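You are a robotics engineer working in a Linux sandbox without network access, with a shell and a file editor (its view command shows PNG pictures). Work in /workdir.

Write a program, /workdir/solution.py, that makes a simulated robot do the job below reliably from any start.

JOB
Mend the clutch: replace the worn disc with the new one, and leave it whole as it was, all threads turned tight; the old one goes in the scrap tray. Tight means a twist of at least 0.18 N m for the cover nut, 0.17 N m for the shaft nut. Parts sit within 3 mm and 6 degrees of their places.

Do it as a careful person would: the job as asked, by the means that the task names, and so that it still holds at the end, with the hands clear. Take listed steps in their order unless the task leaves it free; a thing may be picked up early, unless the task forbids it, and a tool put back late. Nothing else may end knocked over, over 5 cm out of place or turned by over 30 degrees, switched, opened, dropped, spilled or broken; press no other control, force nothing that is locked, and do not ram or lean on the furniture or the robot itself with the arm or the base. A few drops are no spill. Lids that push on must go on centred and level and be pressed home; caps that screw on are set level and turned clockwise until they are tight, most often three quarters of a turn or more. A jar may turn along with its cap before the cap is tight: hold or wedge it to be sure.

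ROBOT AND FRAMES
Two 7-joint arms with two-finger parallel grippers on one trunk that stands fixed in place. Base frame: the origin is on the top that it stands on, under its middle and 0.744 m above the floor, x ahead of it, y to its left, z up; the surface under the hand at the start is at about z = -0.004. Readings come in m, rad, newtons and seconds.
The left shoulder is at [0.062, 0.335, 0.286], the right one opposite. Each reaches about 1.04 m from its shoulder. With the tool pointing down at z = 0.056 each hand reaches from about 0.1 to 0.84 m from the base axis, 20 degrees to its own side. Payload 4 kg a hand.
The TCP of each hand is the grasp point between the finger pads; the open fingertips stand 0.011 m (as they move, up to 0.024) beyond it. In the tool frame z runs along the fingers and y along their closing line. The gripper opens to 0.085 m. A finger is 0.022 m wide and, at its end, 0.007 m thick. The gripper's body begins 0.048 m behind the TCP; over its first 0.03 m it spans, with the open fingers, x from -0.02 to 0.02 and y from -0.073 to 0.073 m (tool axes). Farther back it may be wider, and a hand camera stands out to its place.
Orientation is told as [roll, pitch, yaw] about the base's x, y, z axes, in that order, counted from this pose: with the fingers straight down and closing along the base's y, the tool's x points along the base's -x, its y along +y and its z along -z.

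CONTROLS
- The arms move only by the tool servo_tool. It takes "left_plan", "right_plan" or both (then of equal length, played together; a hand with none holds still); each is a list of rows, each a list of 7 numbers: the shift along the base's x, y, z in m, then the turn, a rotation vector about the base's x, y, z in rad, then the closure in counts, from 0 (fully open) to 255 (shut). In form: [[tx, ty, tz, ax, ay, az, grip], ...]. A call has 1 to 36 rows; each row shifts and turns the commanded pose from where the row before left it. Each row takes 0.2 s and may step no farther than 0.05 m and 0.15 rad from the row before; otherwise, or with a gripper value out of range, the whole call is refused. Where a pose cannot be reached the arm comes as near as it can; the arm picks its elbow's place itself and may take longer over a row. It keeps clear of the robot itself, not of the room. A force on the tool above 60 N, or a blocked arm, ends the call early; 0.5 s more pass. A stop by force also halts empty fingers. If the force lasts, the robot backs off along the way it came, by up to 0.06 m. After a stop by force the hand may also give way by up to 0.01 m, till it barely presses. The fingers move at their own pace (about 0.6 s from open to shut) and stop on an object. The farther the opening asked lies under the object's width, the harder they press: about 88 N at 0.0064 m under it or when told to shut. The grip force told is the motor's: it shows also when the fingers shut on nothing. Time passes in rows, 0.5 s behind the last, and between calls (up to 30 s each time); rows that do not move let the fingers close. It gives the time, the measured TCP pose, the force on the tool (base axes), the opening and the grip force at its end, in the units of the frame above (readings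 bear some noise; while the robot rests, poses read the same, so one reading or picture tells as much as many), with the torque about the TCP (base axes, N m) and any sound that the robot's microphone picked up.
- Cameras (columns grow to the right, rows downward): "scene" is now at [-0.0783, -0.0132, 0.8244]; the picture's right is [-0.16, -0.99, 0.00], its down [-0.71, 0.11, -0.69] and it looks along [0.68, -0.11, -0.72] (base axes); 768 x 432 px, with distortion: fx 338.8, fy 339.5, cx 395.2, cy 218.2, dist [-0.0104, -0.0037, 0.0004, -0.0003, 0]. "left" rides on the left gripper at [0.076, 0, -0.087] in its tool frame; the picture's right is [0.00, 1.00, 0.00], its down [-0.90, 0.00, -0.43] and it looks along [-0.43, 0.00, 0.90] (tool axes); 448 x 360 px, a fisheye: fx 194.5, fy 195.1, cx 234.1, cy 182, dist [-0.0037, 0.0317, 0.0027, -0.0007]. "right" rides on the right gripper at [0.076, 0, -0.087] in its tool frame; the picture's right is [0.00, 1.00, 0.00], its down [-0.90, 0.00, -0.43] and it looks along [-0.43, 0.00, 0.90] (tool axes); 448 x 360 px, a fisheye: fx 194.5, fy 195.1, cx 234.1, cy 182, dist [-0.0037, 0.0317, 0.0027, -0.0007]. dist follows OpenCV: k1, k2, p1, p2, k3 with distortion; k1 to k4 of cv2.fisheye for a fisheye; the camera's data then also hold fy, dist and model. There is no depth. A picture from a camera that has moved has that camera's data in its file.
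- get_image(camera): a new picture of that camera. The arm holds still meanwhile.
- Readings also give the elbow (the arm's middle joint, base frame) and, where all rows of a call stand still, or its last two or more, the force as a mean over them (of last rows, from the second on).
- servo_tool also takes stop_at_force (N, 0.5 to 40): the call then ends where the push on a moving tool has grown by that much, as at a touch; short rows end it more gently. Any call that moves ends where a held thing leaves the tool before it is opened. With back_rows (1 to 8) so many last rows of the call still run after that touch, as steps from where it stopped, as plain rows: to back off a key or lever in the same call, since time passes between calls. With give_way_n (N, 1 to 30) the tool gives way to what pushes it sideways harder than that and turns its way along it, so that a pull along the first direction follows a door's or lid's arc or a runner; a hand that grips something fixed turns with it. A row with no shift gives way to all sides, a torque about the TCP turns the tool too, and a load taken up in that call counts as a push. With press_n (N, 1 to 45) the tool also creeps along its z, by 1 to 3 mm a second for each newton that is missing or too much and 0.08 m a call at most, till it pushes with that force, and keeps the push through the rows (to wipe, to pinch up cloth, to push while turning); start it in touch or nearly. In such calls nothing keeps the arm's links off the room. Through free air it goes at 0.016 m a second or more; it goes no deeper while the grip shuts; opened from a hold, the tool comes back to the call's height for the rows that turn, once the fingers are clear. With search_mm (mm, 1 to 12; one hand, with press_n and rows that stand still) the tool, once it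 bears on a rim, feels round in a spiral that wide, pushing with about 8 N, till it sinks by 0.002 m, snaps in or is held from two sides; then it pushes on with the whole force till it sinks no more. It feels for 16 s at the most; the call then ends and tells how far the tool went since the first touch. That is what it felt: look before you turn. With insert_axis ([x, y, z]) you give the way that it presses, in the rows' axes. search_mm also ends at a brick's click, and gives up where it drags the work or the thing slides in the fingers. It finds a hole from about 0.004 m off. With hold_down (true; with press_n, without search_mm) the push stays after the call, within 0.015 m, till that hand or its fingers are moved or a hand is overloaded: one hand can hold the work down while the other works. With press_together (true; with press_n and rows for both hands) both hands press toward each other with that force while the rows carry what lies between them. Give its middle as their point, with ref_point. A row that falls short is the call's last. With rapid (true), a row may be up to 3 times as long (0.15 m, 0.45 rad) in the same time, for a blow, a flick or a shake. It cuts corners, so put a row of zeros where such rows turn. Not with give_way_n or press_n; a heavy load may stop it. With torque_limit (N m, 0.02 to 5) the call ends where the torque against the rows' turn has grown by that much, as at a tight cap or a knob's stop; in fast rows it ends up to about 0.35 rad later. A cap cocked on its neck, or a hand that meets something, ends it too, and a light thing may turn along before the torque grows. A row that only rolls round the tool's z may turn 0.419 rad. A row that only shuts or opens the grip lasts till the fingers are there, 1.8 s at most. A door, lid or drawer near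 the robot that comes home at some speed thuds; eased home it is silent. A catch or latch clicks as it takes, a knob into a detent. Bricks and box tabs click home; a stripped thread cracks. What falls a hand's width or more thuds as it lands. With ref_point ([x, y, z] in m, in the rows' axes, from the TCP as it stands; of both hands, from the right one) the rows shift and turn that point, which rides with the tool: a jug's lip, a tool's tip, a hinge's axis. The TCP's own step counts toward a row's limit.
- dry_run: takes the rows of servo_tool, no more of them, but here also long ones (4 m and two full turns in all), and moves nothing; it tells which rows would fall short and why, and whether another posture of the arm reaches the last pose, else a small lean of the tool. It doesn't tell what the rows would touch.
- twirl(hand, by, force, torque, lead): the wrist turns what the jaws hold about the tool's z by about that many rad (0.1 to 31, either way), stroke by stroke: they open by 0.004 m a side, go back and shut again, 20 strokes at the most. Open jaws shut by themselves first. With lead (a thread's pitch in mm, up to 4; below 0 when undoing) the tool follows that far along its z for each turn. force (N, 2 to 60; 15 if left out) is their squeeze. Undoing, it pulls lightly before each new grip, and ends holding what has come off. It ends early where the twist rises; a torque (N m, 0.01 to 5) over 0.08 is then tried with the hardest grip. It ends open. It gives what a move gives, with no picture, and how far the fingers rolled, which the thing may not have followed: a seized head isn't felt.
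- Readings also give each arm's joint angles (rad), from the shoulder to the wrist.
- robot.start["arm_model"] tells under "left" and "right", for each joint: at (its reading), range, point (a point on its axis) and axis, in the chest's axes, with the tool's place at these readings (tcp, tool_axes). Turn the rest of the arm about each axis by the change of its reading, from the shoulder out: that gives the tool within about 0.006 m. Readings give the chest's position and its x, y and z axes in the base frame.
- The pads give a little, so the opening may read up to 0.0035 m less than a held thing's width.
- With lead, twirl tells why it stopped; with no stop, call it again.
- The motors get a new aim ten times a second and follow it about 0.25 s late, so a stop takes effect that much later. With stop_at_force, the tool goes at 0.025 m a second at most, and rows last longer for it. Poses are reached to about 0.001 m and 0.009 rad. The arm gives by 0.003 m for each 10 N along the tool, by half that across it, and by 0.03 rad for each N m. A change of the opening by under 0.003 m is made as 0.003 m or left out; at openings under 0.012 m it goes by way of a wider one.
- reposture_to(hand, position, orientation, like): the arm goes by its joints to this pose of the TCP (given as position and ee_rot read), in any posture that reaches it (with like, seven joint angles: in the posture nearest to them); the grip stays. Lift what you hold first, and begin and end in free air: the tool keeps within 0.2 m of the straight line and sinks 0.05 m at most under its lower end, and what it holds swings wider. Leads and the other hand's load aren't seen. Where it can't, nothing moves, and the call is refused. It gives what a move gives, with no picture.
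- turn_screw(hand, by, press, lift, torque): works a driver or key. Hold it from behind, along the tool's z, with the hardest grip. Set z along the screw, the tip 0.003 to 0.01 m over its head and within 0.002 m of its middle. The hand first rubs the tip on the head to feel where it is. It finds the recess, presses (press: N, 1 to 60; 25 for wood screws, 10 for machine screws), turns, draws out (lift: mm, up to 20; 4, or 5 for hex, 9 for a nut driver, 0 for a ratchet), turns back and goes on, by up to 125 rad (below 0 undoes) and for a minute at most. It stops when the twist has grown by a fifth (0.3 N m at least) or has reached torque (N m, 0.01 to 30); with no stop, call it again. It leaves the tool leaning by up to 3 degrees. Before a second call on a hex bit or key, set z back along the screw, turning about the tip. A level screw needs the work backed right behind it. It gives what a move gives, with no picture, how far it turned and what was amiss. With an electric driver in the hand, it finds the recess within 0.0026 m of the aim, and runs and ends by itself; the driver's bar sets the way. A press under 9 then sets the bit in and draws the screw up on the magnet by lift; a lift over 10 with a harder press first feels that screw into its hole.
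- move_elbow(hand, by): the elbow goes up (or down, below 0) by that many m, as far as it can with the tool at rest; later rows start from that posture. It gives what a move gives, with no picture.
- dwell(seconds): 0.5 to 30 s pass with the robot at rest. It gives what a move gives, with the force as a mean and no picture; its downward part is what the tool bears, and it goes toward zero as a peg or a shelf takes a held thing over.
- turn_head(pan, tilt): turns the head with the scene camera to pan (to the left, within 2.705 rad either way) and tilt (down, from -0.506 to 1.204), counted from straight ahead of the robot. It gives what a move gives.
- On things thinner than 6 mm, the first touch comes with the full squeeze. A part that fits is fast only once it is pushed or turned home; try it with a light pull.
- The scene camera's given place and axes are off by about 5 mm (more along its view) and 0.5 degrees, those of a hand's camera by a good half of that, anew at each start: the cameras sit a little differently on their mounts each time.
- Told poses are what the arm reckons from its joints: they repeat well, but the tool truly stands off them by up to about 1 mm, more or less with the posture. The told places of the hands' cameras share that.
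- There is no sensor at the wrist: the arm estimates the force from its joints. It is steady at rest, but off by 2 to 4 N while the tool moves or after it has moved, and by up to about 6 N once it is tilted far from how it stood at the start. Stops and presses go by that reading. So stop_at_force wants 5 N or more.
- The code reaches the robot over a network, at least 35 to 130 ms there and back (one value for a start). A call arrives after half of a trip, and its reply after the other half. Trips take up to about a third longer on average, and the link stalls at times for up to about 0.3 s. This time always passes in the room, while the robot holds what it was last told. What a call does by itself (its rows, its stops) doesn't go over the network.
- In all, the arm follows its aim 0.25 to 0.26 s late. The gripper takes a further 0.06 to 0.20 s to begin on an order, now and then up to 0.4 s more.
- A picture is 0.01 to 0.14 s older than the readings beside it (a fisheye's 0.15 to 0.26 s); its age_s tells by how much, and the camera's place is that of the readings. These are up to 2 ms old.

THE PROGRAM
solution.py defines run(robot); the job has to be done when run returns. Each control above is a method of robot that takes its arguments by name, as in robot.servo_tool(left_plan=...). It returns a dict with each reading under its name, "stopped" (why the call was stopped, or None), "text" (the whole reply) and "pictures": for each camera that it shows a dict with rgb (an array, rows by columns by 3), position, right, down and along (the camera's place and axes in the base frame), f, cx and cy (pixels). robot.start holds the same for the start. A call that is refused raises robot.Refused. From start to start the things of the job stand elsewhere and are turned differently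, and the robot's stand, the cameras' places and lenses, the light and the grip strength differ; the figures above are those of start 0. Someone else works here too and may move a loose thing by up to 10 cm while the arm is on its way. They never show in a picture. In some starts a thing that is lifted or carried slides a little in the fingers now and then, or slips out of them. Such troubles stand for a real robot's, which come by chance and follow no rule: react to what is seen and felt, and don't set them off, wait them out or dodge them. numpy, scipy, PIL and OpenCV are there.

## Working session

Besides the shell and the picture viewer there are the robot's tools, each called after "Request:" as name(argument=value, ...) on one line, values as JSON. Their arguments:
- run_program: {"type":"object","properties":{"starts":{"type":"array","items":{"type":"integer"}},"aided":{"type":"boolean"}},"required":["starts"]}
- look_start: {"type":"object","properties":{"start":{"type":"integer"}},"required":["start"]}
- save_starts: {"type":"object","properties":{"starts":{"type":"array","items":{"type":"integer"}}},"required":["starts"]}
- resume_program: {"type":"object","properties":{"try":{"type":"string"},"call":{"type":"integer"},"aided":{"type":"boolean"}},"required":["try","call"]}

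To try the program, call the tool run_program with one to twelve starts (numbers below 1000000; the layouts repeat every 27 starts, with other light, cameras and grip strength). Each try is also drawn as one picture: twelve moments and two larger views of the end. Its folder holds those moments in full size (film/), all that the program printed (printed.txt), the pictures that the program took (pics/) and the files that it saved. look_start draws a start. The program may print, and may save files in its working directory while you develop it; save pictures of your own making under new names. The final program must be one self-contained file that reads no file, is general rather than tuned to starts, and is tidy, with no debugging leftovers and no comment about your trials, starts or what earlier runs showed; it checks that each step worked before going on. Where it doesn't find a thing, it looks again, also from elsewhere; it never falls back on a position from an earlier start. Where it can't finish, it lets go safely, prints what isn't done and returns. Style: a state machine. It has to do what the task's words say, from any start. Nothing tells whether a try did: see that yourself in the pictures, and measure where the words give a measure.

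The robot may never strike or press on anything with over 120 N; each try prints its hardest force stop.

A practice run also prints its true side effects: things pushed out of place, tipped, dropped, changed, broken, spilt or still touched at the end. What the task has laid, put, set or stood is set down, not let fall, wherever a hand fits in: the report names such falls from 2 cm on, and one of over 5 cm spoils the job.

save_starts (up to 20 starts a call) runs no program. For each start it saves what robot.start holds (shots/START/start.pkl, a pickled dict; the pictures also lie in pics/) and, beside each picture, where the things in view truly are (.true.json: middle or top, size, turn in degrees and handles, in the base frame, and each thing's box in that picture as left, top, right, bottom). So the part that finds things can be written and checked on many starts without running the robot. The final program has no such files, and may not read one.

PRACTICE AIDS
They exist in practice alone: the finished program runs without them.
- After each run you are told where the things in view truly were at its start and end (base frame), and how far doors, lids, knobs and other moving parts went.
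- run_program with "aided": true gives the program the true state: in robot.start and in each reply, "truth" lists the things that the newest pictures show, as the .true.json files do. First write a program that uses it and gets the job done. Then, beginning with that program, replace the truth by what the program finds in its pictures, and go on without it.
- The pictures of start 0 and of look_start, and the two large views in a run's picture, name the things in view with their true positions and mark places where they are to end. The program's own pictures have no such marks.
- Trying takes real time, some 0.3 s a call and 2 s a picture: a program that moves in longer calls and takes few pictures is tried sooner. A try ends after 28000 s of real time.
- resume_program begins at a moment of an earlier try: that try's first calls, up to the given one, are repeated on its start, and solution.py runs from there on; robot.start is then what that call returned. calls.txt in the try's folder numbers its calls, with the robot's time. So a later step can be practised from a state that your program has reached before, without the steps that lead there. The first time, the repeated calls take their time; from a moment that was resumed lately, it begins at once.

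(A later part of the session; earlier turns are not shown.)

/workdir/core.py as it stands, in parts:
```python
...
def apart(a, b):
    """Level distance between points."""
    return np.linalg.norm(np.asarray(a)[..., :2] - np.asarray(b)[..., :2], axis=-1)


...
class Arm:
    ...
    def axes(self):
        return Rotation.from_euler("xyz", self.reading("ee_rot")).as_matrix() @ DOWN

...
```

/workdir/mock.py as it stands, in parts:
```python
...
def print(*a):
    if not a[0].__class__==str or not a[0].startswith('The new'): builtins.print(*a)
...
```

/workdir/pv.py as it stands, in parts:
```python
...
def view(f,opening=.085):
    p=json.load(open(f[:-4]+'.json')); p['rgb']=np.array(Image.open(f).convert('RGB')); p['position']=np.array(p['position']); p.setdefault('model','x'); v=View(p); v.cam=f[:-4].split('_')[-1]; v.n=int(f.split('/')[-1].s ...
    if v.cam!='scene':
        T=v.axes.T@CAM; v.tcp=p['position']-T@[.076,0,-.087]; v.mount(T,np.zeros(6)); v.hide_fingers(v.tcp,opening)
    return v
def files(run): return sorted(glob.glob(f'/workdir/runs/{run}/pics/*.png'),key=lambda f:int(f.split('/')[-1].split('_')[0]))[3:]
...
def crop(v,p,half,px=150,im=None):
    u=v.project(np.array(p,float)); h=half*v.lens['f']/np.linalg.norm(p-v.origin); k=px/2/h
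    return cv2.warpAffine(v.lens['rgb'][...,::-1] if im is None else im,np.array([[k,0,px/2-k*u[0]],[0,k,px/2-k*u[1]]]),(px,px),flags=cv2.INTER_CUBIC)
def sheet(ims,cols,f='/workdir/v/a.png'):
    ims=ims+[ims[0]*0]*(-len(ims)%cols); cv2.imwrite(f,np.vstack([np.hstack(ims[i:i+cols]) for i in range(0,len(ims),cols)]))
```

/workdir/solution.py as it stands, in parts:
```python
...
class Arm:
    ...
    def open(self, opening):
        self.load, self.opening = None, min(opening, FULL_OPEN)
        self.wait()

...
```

Request:
run_program(starts=[284,285,286,287,288,289,290,291,292,293,294,295])

```text
start 284: the program ran to its end; ended at 1915 s after 1065 calls; force stops 0; side effects: none; picture: runs/045_start284/film.png
truly, at the start (base frame, m): new disc middle [0.8, -0.148, 0.002], turned 133.0 degrees; clutch cover middle [0.659, -0.274, 0.06], turned 88.0 degrees; belt pulley middle [0.659, -0.274, 0.102], turned 88.0 degrees; cover nut middle [0.656, -0.348, 0.053], turned 88.0 degrees; cover nut middle [0.661, -0.2, 0.054], turned 122.0 degrees; shaft nut middle [0.659, -0.274, 0.119], turned -40.0 degrees; scrap tray top [0.87, 0.233, -0.004], turned 148.0 degrees; leaflet middle [0.466, -0.342, 0.122], turned 86.0 degrees; leaflet middle [0.531, 0.101, 0.122], turned -92.0 degrees; tension nut middle [0.283, -0.275, 0.008], turned -92.0 degrees; tension nut middle [0.28, -0.34, 0.008], turned -92.0 degrees; tension nut middle [0.285, -0.211, 0.008], turned -92.0 degrees; beehive spring middle [0.218, -0.273, 0.009], turned -92.0 degrees; beehive spring middle [0.216, -0.337, 0.009], turned -92.0 degrees; beehive spring middle [0.221, -0.208, 0.009], turned -92.0 degrees; spring board middle [0.218, -0.273, -0.004], turned -92.0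 degrees
truly, at the end (base frame, m): clutch cover middle [0.658, -0.274, 0.06], turned 88.0 degrees; belt pulley middle [0.658, -0.274, 0.102], turned 87.0 degrees; cover nut middle [0.656, -0.348, 0.053], turned 98.0 degrees; cover nut middle [0.661, -0.2, 0.053], turned 90.0 degrees; shaft nut middle [0.659, -0.274, 0.119], turned 18.0 degrees; worn disc middle [0.869, 0.236, 0.006], turned 110.0 degrees; scrap tray top [0.87, 0.233, -0.004], turned 148.0 degrees; leaflet middle [0.379, -0.774, 0.122], turned -92.0 degrees; leaflet middle [0.405, 1.026, 0.122], turned -92.0 degrees; trims board middle [0.156, -0.836, 0.011], turned -92.0 degrees; leaflet middle [0.421, 0.585, 0.122], turned 88.0 degrees
park cover nut: it slipped out of the fingers
park cover nut: it touches down too early
The new disc is in, the nuts are tight and the worn disc lies in the scrap tray.

start 285: the program ran to its end; ended at 1776 s after 990 calls; force stops 0; side effects: none; picture: runs/045_start285/film.png
truly, at the start (base frame, m): new disc middle [0.947, 0.156, 0.009], turned -50.0 degrees; clutch cover middle [0.666, -0.281, 0.071], turned 84.0 degrees; belt pulley middle [0.666, -0.281, 0.117], turned 84.0 degrees; cover nut middle [0.658, -0.361, 0.064], turned 84.0 degrees; cover nut middle [0.674, -0.202, 0.064], turned -45.0 degrees; shaft nut middle [0.666, -0.281, 0.136], turned 156.0 degrees; scrap tray top [0.879, -0.061, 0.003], turned 20.0 degrees; leaflet middle [0.561, 0.101, 0.133], turned -96.0 degrees; leaflet middle [0.446, -0.33, 0.133], turned 84.0 degrees; tension nut middle [0.288, -0.203, 0.014], turned -96.0 degrees; tension nut middle [0.282, -0.258, 0.014], turned -96.0 degrees; beehive spring middle [0.232, -0.197, 0.015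], turned -96.0 degrees; beehive spring middle [0.226, -0.253, 0.015], turned -96.0 degrees; tension nut middle [0.277, -0.314, 0.014], turned -96.0 degrees; beehive spring middle [0.221, -0.309, 0.015], turned -96.0 degrees; spring board middle [0.226, -0.253, 0.003], turned -96.0 degrees
truly, at the end (base frame, m): new disc middle [0.666, -0.281, 0.045], turned -164.0 degrees; clutch cover middle [0.666, -0.282, 0.071], turned 85.0 degrees; belt pulley middle [0.665, -0.281, 0.117], turned 84.0 degrees; cover nut middle [0.658, -0.361, 0.064], turned -174.0 degrees; cover nut middle [0.674, -0.202, 0.064], turned 63.0 degrees; shaft nut middle [0.666, -0.281, 0.135], turned -78.0 degrees; worn disc middle [0.881, -0.058, 0.014], turned 98.0 degrees; scrap tray top [0.879, -0.061, 0.003], turned 20.0 degrees; leaflet middle [0.355, -0.763, 0.133], turned -96.0 degrees; trims board middle [0.129, -0.811, 0.017], turned -96.0 degrees
The new disc is in, the nuts are tight and the worn disc lies in the scrap tray.

start 286: the program ran to its end; ended at 1968 s after 1097 calls; force stops 0; side effects: none; picture: runs/045_start286/film.png
truly, at the start (base frame, m): new disc middle [0.767, -0.021, 0.01], turned 85.0 degrees; clutch cover middle [0.672, -0.243, 0.071], turned 87.0 degrees; belt pulley middle [0.672, -0.243, 0.116], turned 87.0 degrees; cover nut middle [0.668, -0.322, 0.064], turned -109.0 degrees; cover nut middle [0.676, -0.165, 0.064], turned 87.0 degrees; shaft nut middle [0.672, -0.243, 0.134], turned 87.0 degrees; leaflet middle [0.455, -0.303, 0.134], turned 87.0 degrees; leaflet middle [0.549, 0.133, 0.134], turned -93.0 degrees; tension nut middle [0.293, -0.239, 0.016], turned -93.0 degrees; tension nut middle [0.29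, -0.301, 0.016], turned -93.0 degrees; tension nut middle [0.296, -0.177, 0.016], turned -93.0 degrees; beehive spring middle [0.231, -0.236, 0.018], turned -93.0 degrees; beehive spring middle [0.228, -0.298, 0.018], turned -93.0 degrees; beehive spring middle [0.235, -0.174, 0.018], turned -93.0 degrees; spring board middle [0.231, -0.236, 0.004], turned -93.0 degrees; eyelet bar middle [0.324, 0.014, 0.009], turned -93.0 degrees
truly, at the end (base frame, m): clutch cover middle [0.672, -0.243, 0.071], turned 87.0 degrees; belt pulley middle [0.672, -0.243, 0.116], turned 87.0 degrees; cover nut middle [0.668, -0.322, 0.064], turned -29.0 degrees; cover nut middle [0.676, -0.165, 0.064], turned 17.0 degrees; shaft nut middle [0.672, -0.243, 0.134], turned -40.0 degrees; worn disc middle [0.852, 0.133, 0.014], turned 144.0 degrees; scrap tray top [0.852, 0.132, 0.003], turned 87.0 degrees; leaflet middle [0.385, -0.74, 0.134], turned -93.0 degrees; leaflet middle [0.446, 0.619, 0.134], turned 87.0 degrees; trims board middle [0.161, -0.798, 0.017], turned -93.0 degrees; leaflet middle [0.436, 1.06, 0.134], turned -93.0 degrees
park shaft nut: it slipped out of the fingers
park shaft nut: it slipped out of the fingers
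The new disc is in, the nuts are tight and the worn disc lies in the scrap tray.

start 287: the program ran to its end; ended at 1672 s after 941 calls; force stops 0; side effects: none; picture: runs/045_start287/film.png
truly, at the start (base frame, m): clutch cover middle [0.703, -0.29, 0.058], turned 96.0 degrees; belt pulley middle [0.703, -0.29, 0.1], turned 96.0 degrees; cover nut middle [0.71, -0.363, 0.052], turned -132.0 degrees; cover nut middle [0.696, -0.216, 0.051], turned 96.0 degrees; shaft nut middle [0.703, -0.29, 0.116], turned 96.0 degrees; leaflet middle [0.526, 0.065, 0.114], turned -84.0 degrees; felt washer middle [0.282, 0.105, 0.009], turned -84.0 degrees; felt washer middle [0.276, 0.165, 0.009], turned -84.0 degrees; tension disc middle [0.222, 0.1, 0.009], turned -84.0 degrees; tension disc middle [0.216, 0.159, 0.009], turned -84.0 degrees; felt washer middle [0.27, 0.225, 0.009], turned -84.0 degrees; disc board middle [0.216, 0.159, 0.0], turned -84.0 degrees; tension disc middle [0.162, 0.094, 0.009], turned -84.0 degrees; eyelet bar middle [0.321, -0.087, 0.0], turned -84.0 degrees; tension disc middle [0.156, 0.153, 0.009], turned -84.0 degrees; tension nut middle [0.321, -0.282, 0.007], turned -84.0 degrees
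truly, at the end (base frame, m): clutch cover middle [0.703, -0.29, 0.058], turned 96.0 degrees; belt pulley middle [0.703, -0.29, 0.1], turned 96.0 degrees; cover nut middle [0.71, -0.363, 0.051], turned 83.0 degrees; cover nut middle [0.696, -0.216, 0.051], turned 101.0 degrees; shaft nut middle [0.703, -0.29, 0.116], turned -28.0 degrees; worn disc middle [0.748, -0.035, 0.005], turned 131.0 degrees; scrap tray top [0.746, -0.044, -0.005], turned -104.0 degrees; leaflet middle [0.275, 0.964, 0.114], turned -84.0 degrees; leaflet middle [0.494, -0.823, 0.114], turned -84.0 degrees; waistband patch middle [0.318, -0.704, 0.01], turned -84.0 degrees; pocket sample middle [0.216, -0.714, 0.01], turned -84.0 degrees; trims board middle [0.281, -0.915, 0.011], turned -84.0 degrees
The new disc is in, the nuts are tight and the worn disc lies in the scrap tray.

start 288: the program ran to its end; ended at 1614 s after 894 calls; force stops 0; side effects: none; picture: runs/045_start288/film.png
truly, at the start (base frame, m): new disc middle [0.8, 0.158, 0.011], turned 167.0 degrees; clutch cover middle [0.681, -0.308, 0.072], turned 95.0 degrees; belt pulley middle [0.681, -0.308, 0.117], turned 95.0 degrees; cover nut middle [0.688, -0.387, 0.065], turned 117.0 degrees; cover nut middle [0.675, -0.23, 0.065], turned -61.0 degrees; shaft nut middle [0.681, -0.308, 0.134], turned 95.0 degrees; leaflet middle [0.509, 0.048, 0.129], turned -85.0 degrees; zip sample middle [0.227, -0.634, 0.021], turned -85.0 degrees; button fly sample middle [0.222, -0.572, 0.019], turned -85.0 degrees; waistband patch middle [0.285, -0.709, 0.019], turned -85.0 degrees; sample rest middle [0.229, -0.653, 0.009], turned -85.0 degrees; pocket sample middle [0.191, -0.717, 0.019],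 turned -85.0 degrees; felt washer middle [0.267, 0.092, 0.019], turned -85.0 degrees; felt washer middle [0.262, 0.153, 0.019], turned -85.0 degrees; tension disc middle [0.206, 0.087, 0.019], turned -85.0 degrees; felt washer middle [0.257, 0.214, 0.019], turned -85.0 degrees
truly, at the end (base frame, m): new disc middle [0.682, -0.309, 0.046], turned 151.0 degrees; clutch cover middle [0.682, -0.308, 0.072], turned 95.0 degrees; belt pulley middle [0.682, -0.309, 0.117], turned 98.0 degrees; cover nut middle [0.688, -0.387, 0.064], turned -11.0 degrees; cover nut middle [0.675, -0.23, 0.064], turned 143.0 degrees; shaft nut middle [0.681, -0.308, 0.134], turned 166.0 degrees; worn disc middle [0.754, -0.115, 0.015], turned 134.0 degrees; scrap tray top [0.753, -0.112, 0.004], turned -23.0 degrees; leaflet middle [0.272, 0.952, 0.129], turned -85.0 degrees; leaflet middle [0.464, -0.839, 0.129], turned -85.0 degrees; waistband patch middle [0.285, -0.709, 0.019], turned -85.0 degrees; pocket sample middle [0.191, -0.717, 0.019], turned -85.0 degrees; trims board middle [0.25, -0.927, 0.018], turned -85.0 degrees; zip sample middle [0.227, -0.634, 0.021], turned -85.0 degrees
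park spring: it slipped out of the fingers
scrap worn disc: it slipped out of the fingers
The new disc is in, the nuts are tight and the worn disc lies in the scrap tray.

start 289: the program ran to its end; ended at 1928 s after 1010 calls; force stops 0; side effects: none; picture: runs/045_start289/film.png
truly, at the start (base frame, m): new disc middle [0.84, 0.214, 0.004], turned 159.0 degrees; clutch cover middle [0.689, -0.31, 0.063], turned 93.0 degrees; belt pulley middle [0.689, -0.31, 0.107], turned 93.0 degrees; cover nut middle [0.693, -0.386, 0.056], turned 93.0 degrees; cover nut middle [0.685, -0.234, 0.056], turned 93.0 degrees; shaft nut middle [0.689, -0.31, 0.124], turned -56.0 degrees; scrap tray top [0.824, -0.05, -0.003], turned 165.0 degrees; leaflet middle [0.474, -0.387, 0.125], turned 92.0 degrees; tension nut middle [0.312, -0.345, 0.009], turned -87.0 degrees; tension nut middle [0.308, -0.283, 0.009], turned -87.0 degrees; leaflet middle [0.528, 0.052, 0.125], turned -87.0 degrees; tension nut middle [0.315, -0.407, 0.009], turned -87.0 degrees; beehive spring middle [0.25, -0.348, 0.011], turned -87.0 degrees; beehive spring middle [0.247, -0.286, 0.011], turned -87.0 degrees; beehive spring middle [0.253, -0.41, 0.011], turned -87.0 degrees; spring board middle [0.25, -0.348, -0.002], turned -87.0 degrees
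truly, at the end (base frame, m): new disc middle [0.689, -0.31, 0.038], turned 55.0 degrees; clutch cover middle [0.689, -0.31, 0.063], turned 93.0 degrees; belt pulley middle [0.689, -0.31, 0.107], turned 93.0 degrees; cover nut middle [0.693, -0.386, 0.056], turned -49.0 degrees; cover nut middle [0.685, -0.234, 0.056], turned -20.0 degrees; shaft nut middle [0.689, -0.31, 0.124], turned 166.0 degrees; worn disc middle [0.83, -0.055, 0.008], turned 110.0 degrees; scrap tray top [0.824, -0.05, -0.003], turned 165.0 degrees; leaflet middle [0.32, 0.962, 0.125], turned -87.0 degrees; leaflet middle [0.454, -0.833, 0.125], turned -87.0 degrees; waistband patch middle [0.282, -0.697, 0.011], turned -87.0 degrees; trims board middle [0.238, -0.915, 0.013], turned -87.0 degrees; pocket sample middle [0.184, -0.702, 0.011], turned -87.0 degrees
park spring: it slipped out of the fingers
park new disc: it touches down too early
fit cover: it does not go into place
recover cover: the right arm could not go on
The new disc is in, the nuts are tight and the worn disc lies in the scrap tray.

start 290: the program ran to its end; ended at 1571 s after 846 calls; force stops 0; side effects: none; picture: runs/045_start290/film.png
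truly, at the start (base frame, m): new disc middle [0.84, -0.234, 0.007], turned 106.0 degrees; clutch cover middle [0.658, -0.293, 0.068], turned 89.0 degrees; belt pulley middle [0.658, -0.293, 0.113], turned 89.0 degrees; cover nut middle [0.657, -0.372, 0.062], turned 67.0 degrees; cover nut middle [0.659, -0.215, 0.062], turned 24.0 degrees; shaft nut middle [0.658, -0.293, 0.13], turned 89.0 degrees; scrap tray top [0.825, 0.024, 0.0], turned 58.0 degrees; leaflet middle [0.524, 0.079, 0.133], turned -91.0 degrees; leaflet middle [0.443, -0.359, 0.133], turned 89.0 degrees; tension nut middle [0.28, -0.301, 0.012], turned -91.0 degrees; tension nut middle [0.279, -0.363, 0.012], turned -91.0 degrees; tension nut middle [0.281, -0.239, 0.012], turned -91.0 degrees; beehive spring middle [0.218, -0.3, 0.013], turned -91.0 degrees; beehive spring middle [0.217, -0.362, 0.013], turned -91.0 degrees; beehive spring middle [0.219, -0.238, 0.013], turned -91.0 degrees; spring board middle [0.218, -0.3, 0.0], turned -91.0 degrees
truly, at the end (base frame, m): clutch cover middle [0.658, -0.293, 0.068], turned 88.0 degrees; belt pulley middle [0.658, -0.293, 0.113], turned 89.0 degrees; cover nut middle [0.657, -0.372, 0.06], turned -102.0 degrees; cover nut middle [0.659, -0.215, 0.06], turned 179.0 degrees; shaft nut middle [0.658, -0.293, 0.13], turned -106.0 degrees; worn disc middle [0.825, 0.026, 0.011], turned 96.0 degrees; scrap tray top [0.826, 0.025, 0.0], turned 58.0 degrees; leaflet middle [0.387, -0.798, 0.133], turned -91.0 degrees; leaflet middle [0.381, 1.002, 0.133], turned -91.0 degrees; trims board middle [0.165, -0.864, 0.016], turned -91.0 degrees; waistband patch middle [0.224, -0.652, 0.014], turned -91.0 degrees; leaflet middle [0.405, 0.562,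 0.133], turned 89.0 degrees
The new disc is in, the nuts are tight and the worn disc lies in the scrap tray.

start 291: the program ran to its end; ended at 1811 s after 1119 calls; force stops 0; side effects: none; picture: runs/045_start291/film.png
truly, at the start (base frame, m): new disc middle [0.194, 0.151, 0.009], turned 49.0 degrees; clutch cover middle [0.313, 0.399, 0.067], turned -94.0 degrees; belt pulley middle [0.313, 0.399, 0.11], turned -94.0 degrees; cover nut middle [0.318, 0.473, 0.06], turned -94.0 degrees; cover nut middle [0.308, 0.324, 0.06], turned -94.0 degrees; shaft nut middle [0.313, 0.399, 0.126], turned -94.0 degrees; scrap tray top [0.161, -0.076, 0.003], turned -31.0 degrees; leaflet middle [0.428, 0.021, 0.135], turned 86.0 degrees; leaflet middle [0.531, 0.454, 0.135], turned -94.0 degrees; scrap tray middle [0.161, -0.076, 0.01], turned -31.0 degrees; felt washer middle [0.665, -0.066, 0.017], turned 86.0 degrees; felt washer middle [0.662, -0.122, 0.017], turned 86.0 degrees; eyelet bar middle [0.655, 0.134, 0.008], turned 86.0 degrees; felt washer middle [0.658, -0.178, 0.017], turned 86.0 degrees; tension disc middle [0.721, -0.07, 0.016], turned 86.0 degrees
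truly, at the end (base frame, m): clutch cover middle [0.313, 0.399, 0.067], turned -95.0 degrees; belt pulley middle [0.313, 0.399, 0.11], turned -94.0 degrees; cover nut middle [0.318, 0.473, 0.06], turned -172.0 degrees; cover nut middle [0.308, 0.324, 0.06], turned -60.0 degrees; shaft nut middle [0.313, 0.399, 0.126], turned -5.0 degrees; worn disc middle [0.161, -0.077, 0.013], turned -159.0 degrees; scrap tray top [0.161, -0.076, 0.003], turned -31.0 degrees; square mast middle [0.346, 0.877, 0.105], turned -94.0 degrees; overlock cone middle [0.233, 0.835, 0.046], turned -94.0 degrees; overlock cone middle [0.239, 0.925, 0.046], turned -94.0 degrees; overlock cone middle [0.143, 0.841, 0.046], turned -94.0 degrees; overlock cone middle [0.15, 0.931, 0.046], turned -94.0 degrees; leaflet middle [0.524, -0.909, 0.135], turned 86.0 degrees
The new disc is in, the nuts are tight and the worn disc lies in the scrap tray.

start 292: the program ran to its end; ended at 1631 s after 899 calls; force stops 0; side effects: none; picture: runs/045_start292/film.png
truly, at the start (base frame, m): new disc middle [0.735, -0.096, 0.007], turned 81.0 degrees; clutch cover middle [0.665, -0.284, 0.067], turned 90.0 degrees; belt pulley middle [0.665, -0.284, 0.112], turned 90.0 degrees; cover nut middle [0.664, -0.362, 0.06], turned 90.0 degrees; cover nut middle [0.665, -0.206, 0.062], turned -92.0 degrees; shaft nut middle [0.665, -0.284, 0.13], turned 90.0 degrees; scrap tray top [0.786, 0.081, 0.0], turned 96.0 degrees; leaflet middle [0.526, 0.087, 0.123], turned -90.0 degrees; waistband patch middle [0.234, -0.653, 0.014], turned -90.0 degrees; leaflet middle [0.4, -0.792, 0.123], turned -90.0 degrees; zip sample middle [0.183, -0.565, 0.016], turned -90.0 degrees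; pocket sample middle [0.139, -0.653, 0.014], turned -90.0 degrees; sample rest middle [0.182, -0.586, 0.004], turned -90.0 degrees; button fly sample middle [0.183, -0.496, 0.014], turned -90.0 degrees; scrap tray middle [0.786, 0.081, 0.007], turned 96.0 degrees; eyelet bar middle [0.307, -0.042, 0.006], turned -90.0 degrees
truly, at the end (base frame, m): clutch cover middle [0.665, -0.284, 0.067], turned 90.0 degrees; belt pulley middle [0.665, -0.284, 0.112], turned 89.0 degrees; cover nut middle [0.664, -0.362, 0.06], turned 150.0 degrees; cover nut middle [0.665, -0.206, 0.06], turned 11.0 degrees; shaft nut middle [0.665, -0.284, 0.13], turned 110.0 degrees; worn disc middle [0.785, 0.086, 0.011], turned 100.0 degrees; scrap tray top [0.786, 0.081, 0.0], turned 96.0 degrees; leaflet middle [0.4, -0.792, 0.123], turned -90.0 degrees; leaflet middle [0.373, 1.008, 0.123], turned -90.0 degrees; trims board middle [0.178, -0.861, 0.016], turned -90.0 degrees; waistband patch middle [0.234, -0.653, 0.014], turned -90.0 degrees; leaflet middle [0.403, 0.568, 0.123], turned 90.0 degrees
The new disc is in, the nuts are tight and the worn disc lies in the scrap tray.

start 293: the program ran to its end; ended at 1857 s after 1048 calls; force stops 0; side effects: none; picture: runs/045_start293/film.png
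truly, at the start (base frame, m): clutch cover middle [0.666, -0.256, 0.069], turned 88.0 degrees; belt pulley middle [0.666, -0.256, 0.114], turned 88.0 degrees; cover nut middle [0.662, -0.333, 0.062], turned -103.0 degrees; cover nut middle [0.669, -0.178, 0.062], turned 88.0 degrees; shaft nut middle [0.666, -0.256, 0.131], turned 88.0 degrees; leaflet middle [0.458, -0.315, 0.128], turned 93.0 degrees; leaflet middle [0.541, 0.12, 0.128], turned -92.0 degrees; tension nut middle [0.288, -0.254, 0.014], turned -92.0 degrees; tension nut middle [0.291, -0.192, 0.014], turned -92.0 degrees; felt washer middle [0.305, 0.195, 0.017], turned -92.0 degrees; eyelet bar middle [0.316, 0.0, 0.007], turned -92.0 degrees; tension nut middle [0.286, -0.317, 0.014], turned -92.0 degrees; tension disc middle [0.245, 0.197, 0.017], turned -92.0 degrees; felt washer middle [0.308, 0.255, 0.017], turned -92.0 degrees; beehive spring middle [0.226, -0.252, 0.016], turned -92.0 degrees; beehive spring middle [0.228, -0.189, 0.016], turned -92.0 degrees
truly, at the end (base frame, m): new disc middle [0.666, -0.255, 0.044], turned 24.0 degrees; clutch cover middle [0.666, -0.255, 0.069], turned 87.0 degrees; belt pulley middle [0.665, -0.255, 0.114], turned 87.0 degrees; cover nut middle [0.662, -0.333, 0.062], turned 5.0 degrees; cover nut middle [0.669, -0.178, 0.062], turned 146.0 degrees; shaft nut middle [0.666, -0.256, 0.131], turned -107.0 degrees; worn disc middle [0.798, 0.004, 0.013], turned 86.0 degrees; scrap tray top [0.802, 0.006, 0.002], turned 24.0 degrees; leaflet middle [0.383, -0.754, 0.128], turned -92.0 degrees; leaflet middle [0.42, 1.046, 0.128], turned -92.0 degrees; trims board middle [0.159, -0.814, 0.017], turned -92.0 degrees; leaflet middle [0.434, 0.605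, 0.128], turned 88.0 degrees
pick_up cover: it is not where it was
pick_up cover: it is not where it was
fit shaft nut: it slipped out of the fingers
The new disc is in, the nuts are tight and the worn disc lies in the scrap tray.

start 294: the program ran to its end; ended at 1451 s after 809 calls; force stops 0; side effects: none; picture: runs/045_start294/film.png
truly, at the start (base frame, m): new disc middle [0.821, -0.189, 0.008], turned -133.0 degrees; clutch cover middle [0.686, -0.329, 0.068], turned 94.0 degrees; belt pulley middle [0.686, -0.329, 0.112], turned 94.0 degrees; cover nut middle [0.691, -0.406, 0.06], turned 94.0 degrees; cover nut middle [0.68, -0.253, 0.06], turned 94.0 degrees; shaft nut middle [0.686, -0.329, 0.128], turned 94.0 degrees; leaflet middle [0.502, -0.392, 0.121], turned 90.0 degrees; tension nut middle [0.308, -0.428, 0.015], turned -86.0 degrees; tension nut middle [0.304, -0.372, 0.015], turned -86.0 degrees; leaflet middle [0.518, 0.029, 0.121], turned -86.0 degrees; tension nut middle [0.3, -0.316, 0.015], turned -86.0 degrees; beehive spring middle [0.252, -0.432, 0.015], turned -86.0 degrees; beehive spring middle [0.248, -0.376, 0.015], turned -86.0 degrees; spring board middle [0.248, -0.376, 0.003], turned -86.0 degrees; beehive spring middle [0.244, -0.321, 0.015], turned -86.0 degrees; felt washer middle [0.272, 0.079, 0.016], turned -86.0 degrees
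truly, at the end (base frame, m): new disc middle [0.686, -0.329, 0.043], turned -144.0 degrees; clutch cover middle [0.686, -0.33, 0.068], turned 94.0 degrees; belt pulley middle [0.686, -0.329, 0.112], turned 94.0 degrees; cover nut middle [0.691, -0.406, 0.06], turned -69.0 degrees; cover nut middle [0.68, -0.253, 0.06], turned -85.0 degrees; shaft nut middle [0.686, -0.329, 0.128], turned 69.0 degrees; worn disc middle [0.74, 0.165, 0.012], turned 130.0 degrees; leaflet middle [0.292, 0.935, 0.121], turned -86.0 degrees; leaflet middle [0.462, -0.857, 0.121], turned -86.0 degrees; waistband patch middle [0.288, -0.732, 0.016], turned -86.0 degrees; pocket sample middle [0.189, -0.739, 0.016], turned -86.0 degrees; trims board middle [0.247, -0.943, 0.018], turned -86.0 degrees; zip sample middle [0.228, -0.647, 0.018], turned -86.0 degrees; sample rest middle [0.229, -0.668, 0.006], turned -86.0 degrees
The new disc is in, the nuts are tight and the worn disc lies in the scrap tray.

start 295: the program ran to its end; ended at 2014 s after 1120 calls; force stops 0; side effects: none; picture: runs/045_start295/film.png
truly, at the start (base frame, m): new disc middle [0.197, -0.173, 0.011], turned -34.0 degrees; clutch cover middle [0.262, 0.259, 0.072], turned -84.0 degrees; belt pulley middle [0.262, 0.259, 0.117], turned -84.0 degrees; cover nut middle [0.255, 0.338, 0.065], turned -84.0 degrees; cover nut middle [0.27, 0.181, 0.065], turned -84.0 degrees; shaft nut middle [0.262, 0.259, 0.137], turned 83.0 degrees; scrap tray top [0.175, 0.076, 0.004], turned -161.0 degrees; leaflet middle [0.44, -0.095, 0.136], turned 96.0 degrees; leaflet middle [0.468, 0.35, 0.136], turned -84.0 degrees; scrap tray middle [0.175, 0.076, 0.011], turned -161.0 degrees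; square mast middle [0.215, 0.737, 0.115], turned -84.0 degrees; eyelet bar middle [0.645, 0.056, 0.01], turned 96.0 degrees; leaflet middle [0.472, 0.793, 0.136], turned 96.0 degrees; mast block middle [0.215, 0.737, 0.014], turned -84.0 degrees; overlock cone middle [0.11, 0.676, 0.046], turned -84.0 degrees
truly, at the end (base frame, m): new disc middle [0.263, 0.26, 0.046], turned 112.0 degrees; clutch cover middle [0.263, 0.259, 0.072], turned -84.0 degrees; belt pulley middle [0.263, 0.26, 0.117], turned -85.0 degrees; cover nut middle [0.255, 0.338, 0.065], turned 147.0 degrees; cover nut middle [0.27, 0.181, 0.065], turned -170.0 degrees; shaft nut middle [0.262, 0.259, 0.135], turned -63.0 degrees; worn disc middle [0.175, 0.074, 0.015], turned -81.0 degrees; scrap tray top [0.175, 0.076, 0.004], turned -161.0 degrees; square mast middle [0.215, 0.737, 0.115], turned -84.0 degrees; leaflet middle [0.472, 0.793, 0.136], turned 96.0 degrees; overlock cone middle [0.101, 0.766, 0.046], turned -84.0 degrees; mast block middle [0.215, 0.737, 0.014], turned -84.0 degrees; overlock cone middle [0.11, 0.676, 0.046], turned -84.0 degrees
The new disc is in, the nuts are tight and the worn disc lies in the scrap tray.
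```

```bash
cd /workdir && cp solution.py solution_045.py && ls runs/045_start289 runs/045_start289/film && python3 -c "
from PIL import Image
im=Image.open('runs/045_start289/film.png'); print(im.size)
import glob
for f in sorted(glob.glob('runs/045_start289/film/*')): print(f, Image.open(f).size)
"
```

```text
runs/045_start289:
calls.txt
film
film.png
pics
printed.txt
solution.py

runs/045_start289/film:
00_0s.png
01_45s.png
02_96s.png
03_173s.png
04_281s.png
05_447s.png
06_661s.png
07_816s.png
08_1008s.png
09_1317s.png
10_1626s.png
11_1928s.png
(1280, 1000)
runs/045_start289/film/00_0s.png (640, 400)
runs/045_start289/film/01_45s.png (640, 400)
runs/045_start289/film/02_96s.png (640, 400)
runs/045_start289/film/03_173s.png (640, 400)
runs/045_start289/film/04_281s.png (640, 400)
runs/045_start289/film/05_447s.png (640, 400)
runs/045_start289/film/06_661s.png (640, 400)
runs/045_start289/film/07_816s.png (640, 400)
runs/045_start289/film/08_1008s.png (640, 400)
runs/045_start289/film/09_1317s.png (640, 400)
runs/045_start289/film/10_1626s.png (640, 400)
runs/045_start289/film/11_1928s.png (640, 400)
```

View /workdir/runs/045_start289/film.png

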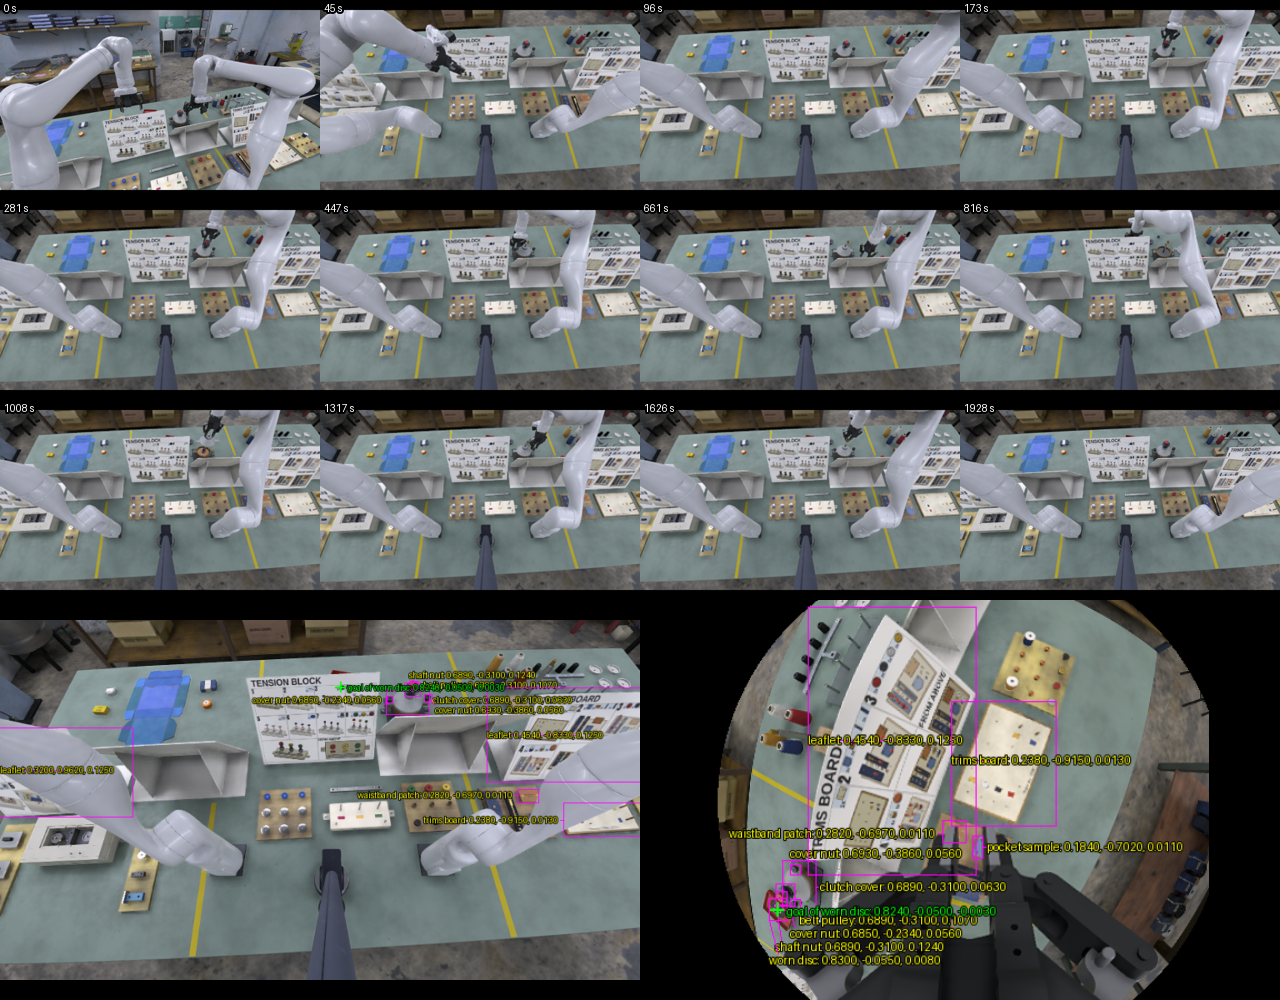

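```bash
cd /workdir && cat > fitpics.py <<'EOF'
import sys,glob,json,re
import numpy as np
from PIL import Image, ImageDraw
run=sys.argv[1]
rows=[]
for d in sorted(glob.glob(f'runs/{run}_start*')):
    pics=sorted(glob.glob(d+'/pics/*.png'), key=lambda f:int(re.findall(r'(\d+)_',f.split('/')[-1])[0]))
    print(d,len(pics),[p.split('/')[-1][:-4] for p in pics[-18:]])
EOF
python3 fitpics.py 045 | cut -c1-330; ls runs/045_start289/pics | tail -4; tail -3 runs/045_start289/calls.txt | cut -c1-200; cat /tmp/s.py
```

```text
runs/045_start284 62 ['594_right', '605_right', '616_right', '623_right', '770_left', '776_left', '792_right', '803_right', '808_right', '953_right', '959_right', '964_right', '975_right', '981_right', '987_right', '998_right', '1010_right', '1015_right']
runs/045_start285 56 ['502_right', '513_right', '520_right', '530_right', '541_right', '546_right', '692_right', '704_right', '710_right', '855_right', '861_right', '866_right', '877_right', '883_right', '889_right', '900_right', '912_right', '918_right']
runs/045_start286 64 ['783_right', '795_right', '802_right', '936_right', '942_right', '947_right', '958_right', '965_right', '971_right', '983_right', '994_right', '999_right', '1119_right', '1125_right', '1140_left', '1146_left', '1151_left', '1160_left']
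runs/045_start287 54 ['474_right', '485_right', '492_right', '502_right', '513_right', '519_right', '665_right', '676_right', '681_right', '832_right', '838_right', '843_right', '854_right', '860_right', '865_right', '877_right', '888_right', '893_right']
runs/045_start288 67 ['580_right', '591_right', '597_right', '608_right', '619_right', '624_right', '708_right', '719_right', '726_right', '809_right', '815_right', '820_right', '831_right', '838_right', '844_right', '855_right', '866_right', '871_right']
runs/045_start289 70 ['647_right', '658_right', '664_right', '674_right', '685_right', '691_right', '800_right', '806_right', '811_right', '904_right', '910_right', '916_right', '927_right', '933_right', '939_right', '950_right', '961_right', '966_right']
runs/045_start290 54 ['479_right', '491_right', '497_right', '507_right', '519_right', '525_right', '635_right', '647_right', '652_right', '761_right', '767_right', '772_right', '784_right', '790_right', '796_right', '807_right', '818_right', '823_right']
runs/045_start291 54 ['701_left', '713_left', '718_left', '729_left', '741_left', '748_left', '870_left', '881_left', '887_left', '997_left', '1003_left', '1009_left', '1021_left', '1028_left', '1037_left', '1052_left', '1063_left', '1069_left']
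runs/045_start292 54 ['475_right', '487_right', '493_right', '505_right', '517_right', '524_right', '646_right', '657_right', '663_right', '809_right', '815_right', '820_right', '831_right', '837_right', '843_right', '854_right', '866_right', '871_right']
runs/045_start293 76 ['628_right', '634_right', '781_right', '792_right', '799_right', '944_right', '950_right', '955_right', '966_right', '972_right', '978_right', '989_right', '1000_right', '1011_right', '1016_right', '1021_right', '1027_right', '1033_right']
runs/045_start294 54 ['492_right', '503_right', '509_right', '520_right', '531_right', '537_right', '622_right', '633_right', '638_right', '722_right', '728_right', '733_right', '744_right', '751_right', '757_right', '768_right', '779_right', '784_right']
runs/045_start295 59 ['620_right', '631_right', '640_right', '651_right', '662_right', '673_right', '845_right', '857_right', '862_right', '1007_right', '1013_right', '1020_right', '1031_right', '1038_right', '1044_right', '1055_right', '1066_right', '1071_right']
961_right.json
961_right.png
966_right.json
966_right.png
1008 1920.9 s servo_tool
1009 1923.7 s servo_tool
1010 1928.1 s servo_tool
import sys
exec(open('/workdir/pv.py').read())
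run=sys.argv[1]; a,b=int(sys.argv[2]),int(sys.argv[3])
fs=files(run)[a:b]
ims=[]
for f in fs:
    im=cv2.imread(f); im=cv2.resize(im,(320,257)); v=view(f)
    cv2.putText(im,f.split('/')[-1][:-4]+' '+str(np.round(v.tcp,2)),(3,12),0,.4,(0,255,255),1); ims.append(im)
sheet(ims,int(sys.argv[4]) if len(sys.argv)>4 else 5)
```

```bash
cd /workdir && cat pv.py && cat runs/045_start289/pics/966_right.json | head -c 900
```

```text
"""views from a run's pics folder (final builds have no rec.pkl)"""
import json,glob,sys,re
from PIL import Image
exec(open('/workdir/core.py').read())
CAM=np.array([[0,1,0],[-.903,0,-.43],[-.43,0,.903]])
def view(f,opening=.085):
    p=json.load(open(f[:-4]+'.json')); p['rgb']=np.array(Image.open(f).convert('RGB')); p['position']=np.array(p['position']); p.setdefault('model','x'); v=View(p); v.cam=f[:-4].split('_')[-1]; v.n=int(f.split('/')[-1].split('_')[0])
    if v.cam!='scene':
        T=v.axes.T@CAM; v.tcp=p['position']-T@[.076,0,-.087]; v.mount(T,np.zeros(6)); v.hide_fingers(v.tcp,opening)
    return v
def files(run): return sorted(glob.glob(f'/workdir/runs/{run}/pics/*.png'),key=lambda f:int(f.split('/')[-1].split('_')[0]))[3:]
def survey(run):
    V=[view(f) for f in files(run)[:12]]; green={c:bench_tone([w for w in V if w.cam==c]) for c in('scene','left','right')}
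    for v in V: v.name_colours(green[v.cam])
    found=[match_rings(V,r,level_grid([.5,0,0],.6,.85,.005)) for r in(CLUTCH_RINGS,NEW_DISC.scaled(.96).rings,TRAY_RINGS)]
    ax,d,t=(p for p,_ in found)
    return V,green,found,Room(V,[(ax,.11),(d,.065),(t,.11)])
def drawroom(R,marks=(),k=4):
    im=np.dstack([255-np.clip(R.top*800,0,255)]*3).astype(np.uint8); im[(R.bare>0)&(R.top==0)]=(170,220,170); im[(R.bare>.045)]=(120,200,120)
    im=cv2.resize(im[::-1,::-1],None,fx=k,fy=k,interpolation=0); px=lambda p:(int((.95-p[1])*100*k+k/2),int((1.15-p[0])*100*k+k/2))
    for p,r,c in marks: cv2.circle(im,px(p),int(r*100*k),c,1 if r>.008 else -1)
    return im
def crop(v,p,half,px=150,im=None):
    u=v.project(np.array(p,float)); h=half*v.lens['f']/np.linalg.norm(p-v.origin); k=px/2/h
    return cv2.warpAffine(v.lens['rgb'][...,::-1] if im is None else im,np.array([[k,0,px/2-k*u[0]],[0,k,px/2-k*u[1]]]),(px,px),flags=cv2.INTER_CUBIC)
def sheet(ims,cols,f='/workdir/v/a.png'):
    ims=ims+[ims[0]*0]*(-len(ims)%cols); cv2.imwrite(f,np.vstack([np.hstack(ims[i:i+cols]) for i in range(0,len(ims),cols)]))
{"position": [0.7649, -0.3065, 0.2566], "right": [0.0363, -0.9994, -0.0013], "down": [-0.9033, -0.0335, 0.4277], "along": [-0.4274, -0.0143, -0.904], "f": 194.5, "cx": 234.1, "cy": 182.0, "fy": 195.1, "dist": [-0.0037, 0.0317, 0.0027, -0.0007], "model": "fisheye", "age_s": 0.207}
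```

```bash
cd /workdir && cat > fitpics.py <<'EOF'
"""for each start: the last picture in which blue (spring) is seen on the shaft, and the last picture at all"""
exec(open('/workdir/pv.py').read())
run=sys.argv[1]
AX=eval(sys.argv[2])
ims=[]
for s,ax in AX.items():
    fs=files(f'{run}_start{s}')
    V=[view(f) for f in fs[12:]]
    ax=np.array(ax,float); p=ax+[0,0,0.0]
    best=None
    for v in V:
        if v.cam=='scene': continue
        c=crop(v,p,0.02,40); b,g,r=[c[...,i].astype(int) for i in range(3)]
        sh=((b>r+35)&(b>g+15)).mean()
        if sh>0.03 and (p-v.origin)@v.axes[2]>0: best=v
    last=[v for v in V if apart(v.tcp,ax)<0.03][-1]
    for v,h in ((best,0.08),(last,0.2)):
        im=crop(v,p,h,200) if v else np.zeros((200,200,3),np.uint8)
        cv2.putText(im,f'{s} #{v.n if v else 0}',(3,12),0,.45,(0,255,255),1); ims.append(im)
sheet(ims,6)
EOF
python3 fitpics.py 045 "{284:(.659,-.274,.06),285:(.666,-.281,.071),286:(.672,-.243,.071),287:(.703,-.29,.058),288:(.681,-.308,.072),289:(.689,-.31,.063),290:(.658,-.293,.068),291:(.313,.399,.067),292:(.665,-.284,.067),293:(.666,-.256,.069),294:(.686,-.329,.068),295:(.262,.259,.072)}"
```

```text
(no output)
```

View /workdir/v/a.png

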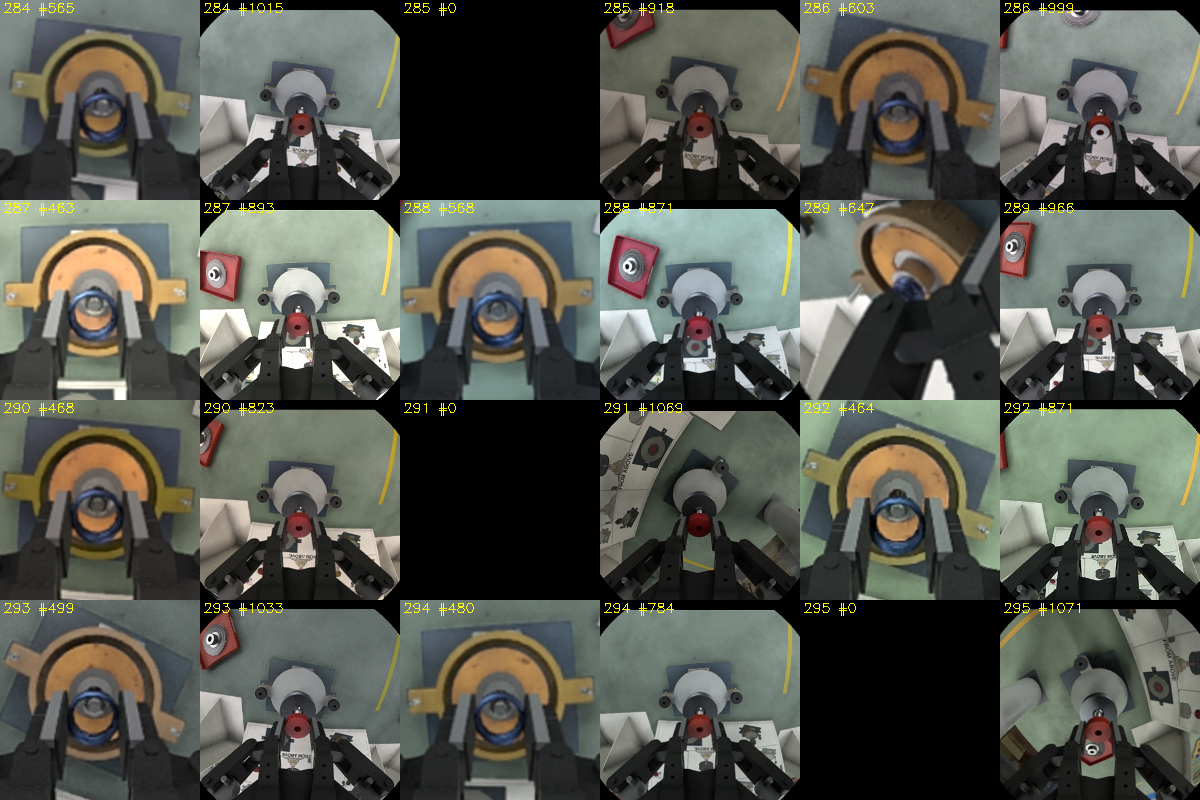

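```bash
cd /workdir && cat > /tmp/q.py <<'EOF'
exec(open('/workdir/pv.py').read())
ims=[]
for s,ax,a,b in ((285,(.666,-.281,.071),-20,-17),(291,(.313,.399,.067),-20,-17),(295,(.262,.259,.072),-20,-17),(289,(.689,-.31,.063),-27,-15)):
    for f in files(f'045_start{s}')[a:b]:
        v=view(f); im=cv2.resize(cv2.imread(f)[:,44:404],(200,200))
        cv2.putText(im,f'{s} #{v.n}',(3,12),0,.45,(0,255,255),1); ims.append(im)
sheet(ims,7)
EOF
python3 /tmp/q.py; sed -n '600,650p' runs/045_start289/calls.txt | cut -c1-220 | grep -v "servo_tool$"
```

```text
601 1138.0 s get_image
607 1144.4 s get_image
617 1160.6 s get_image
628 1177.7 s get_image
633 1183.2 s get_image
```

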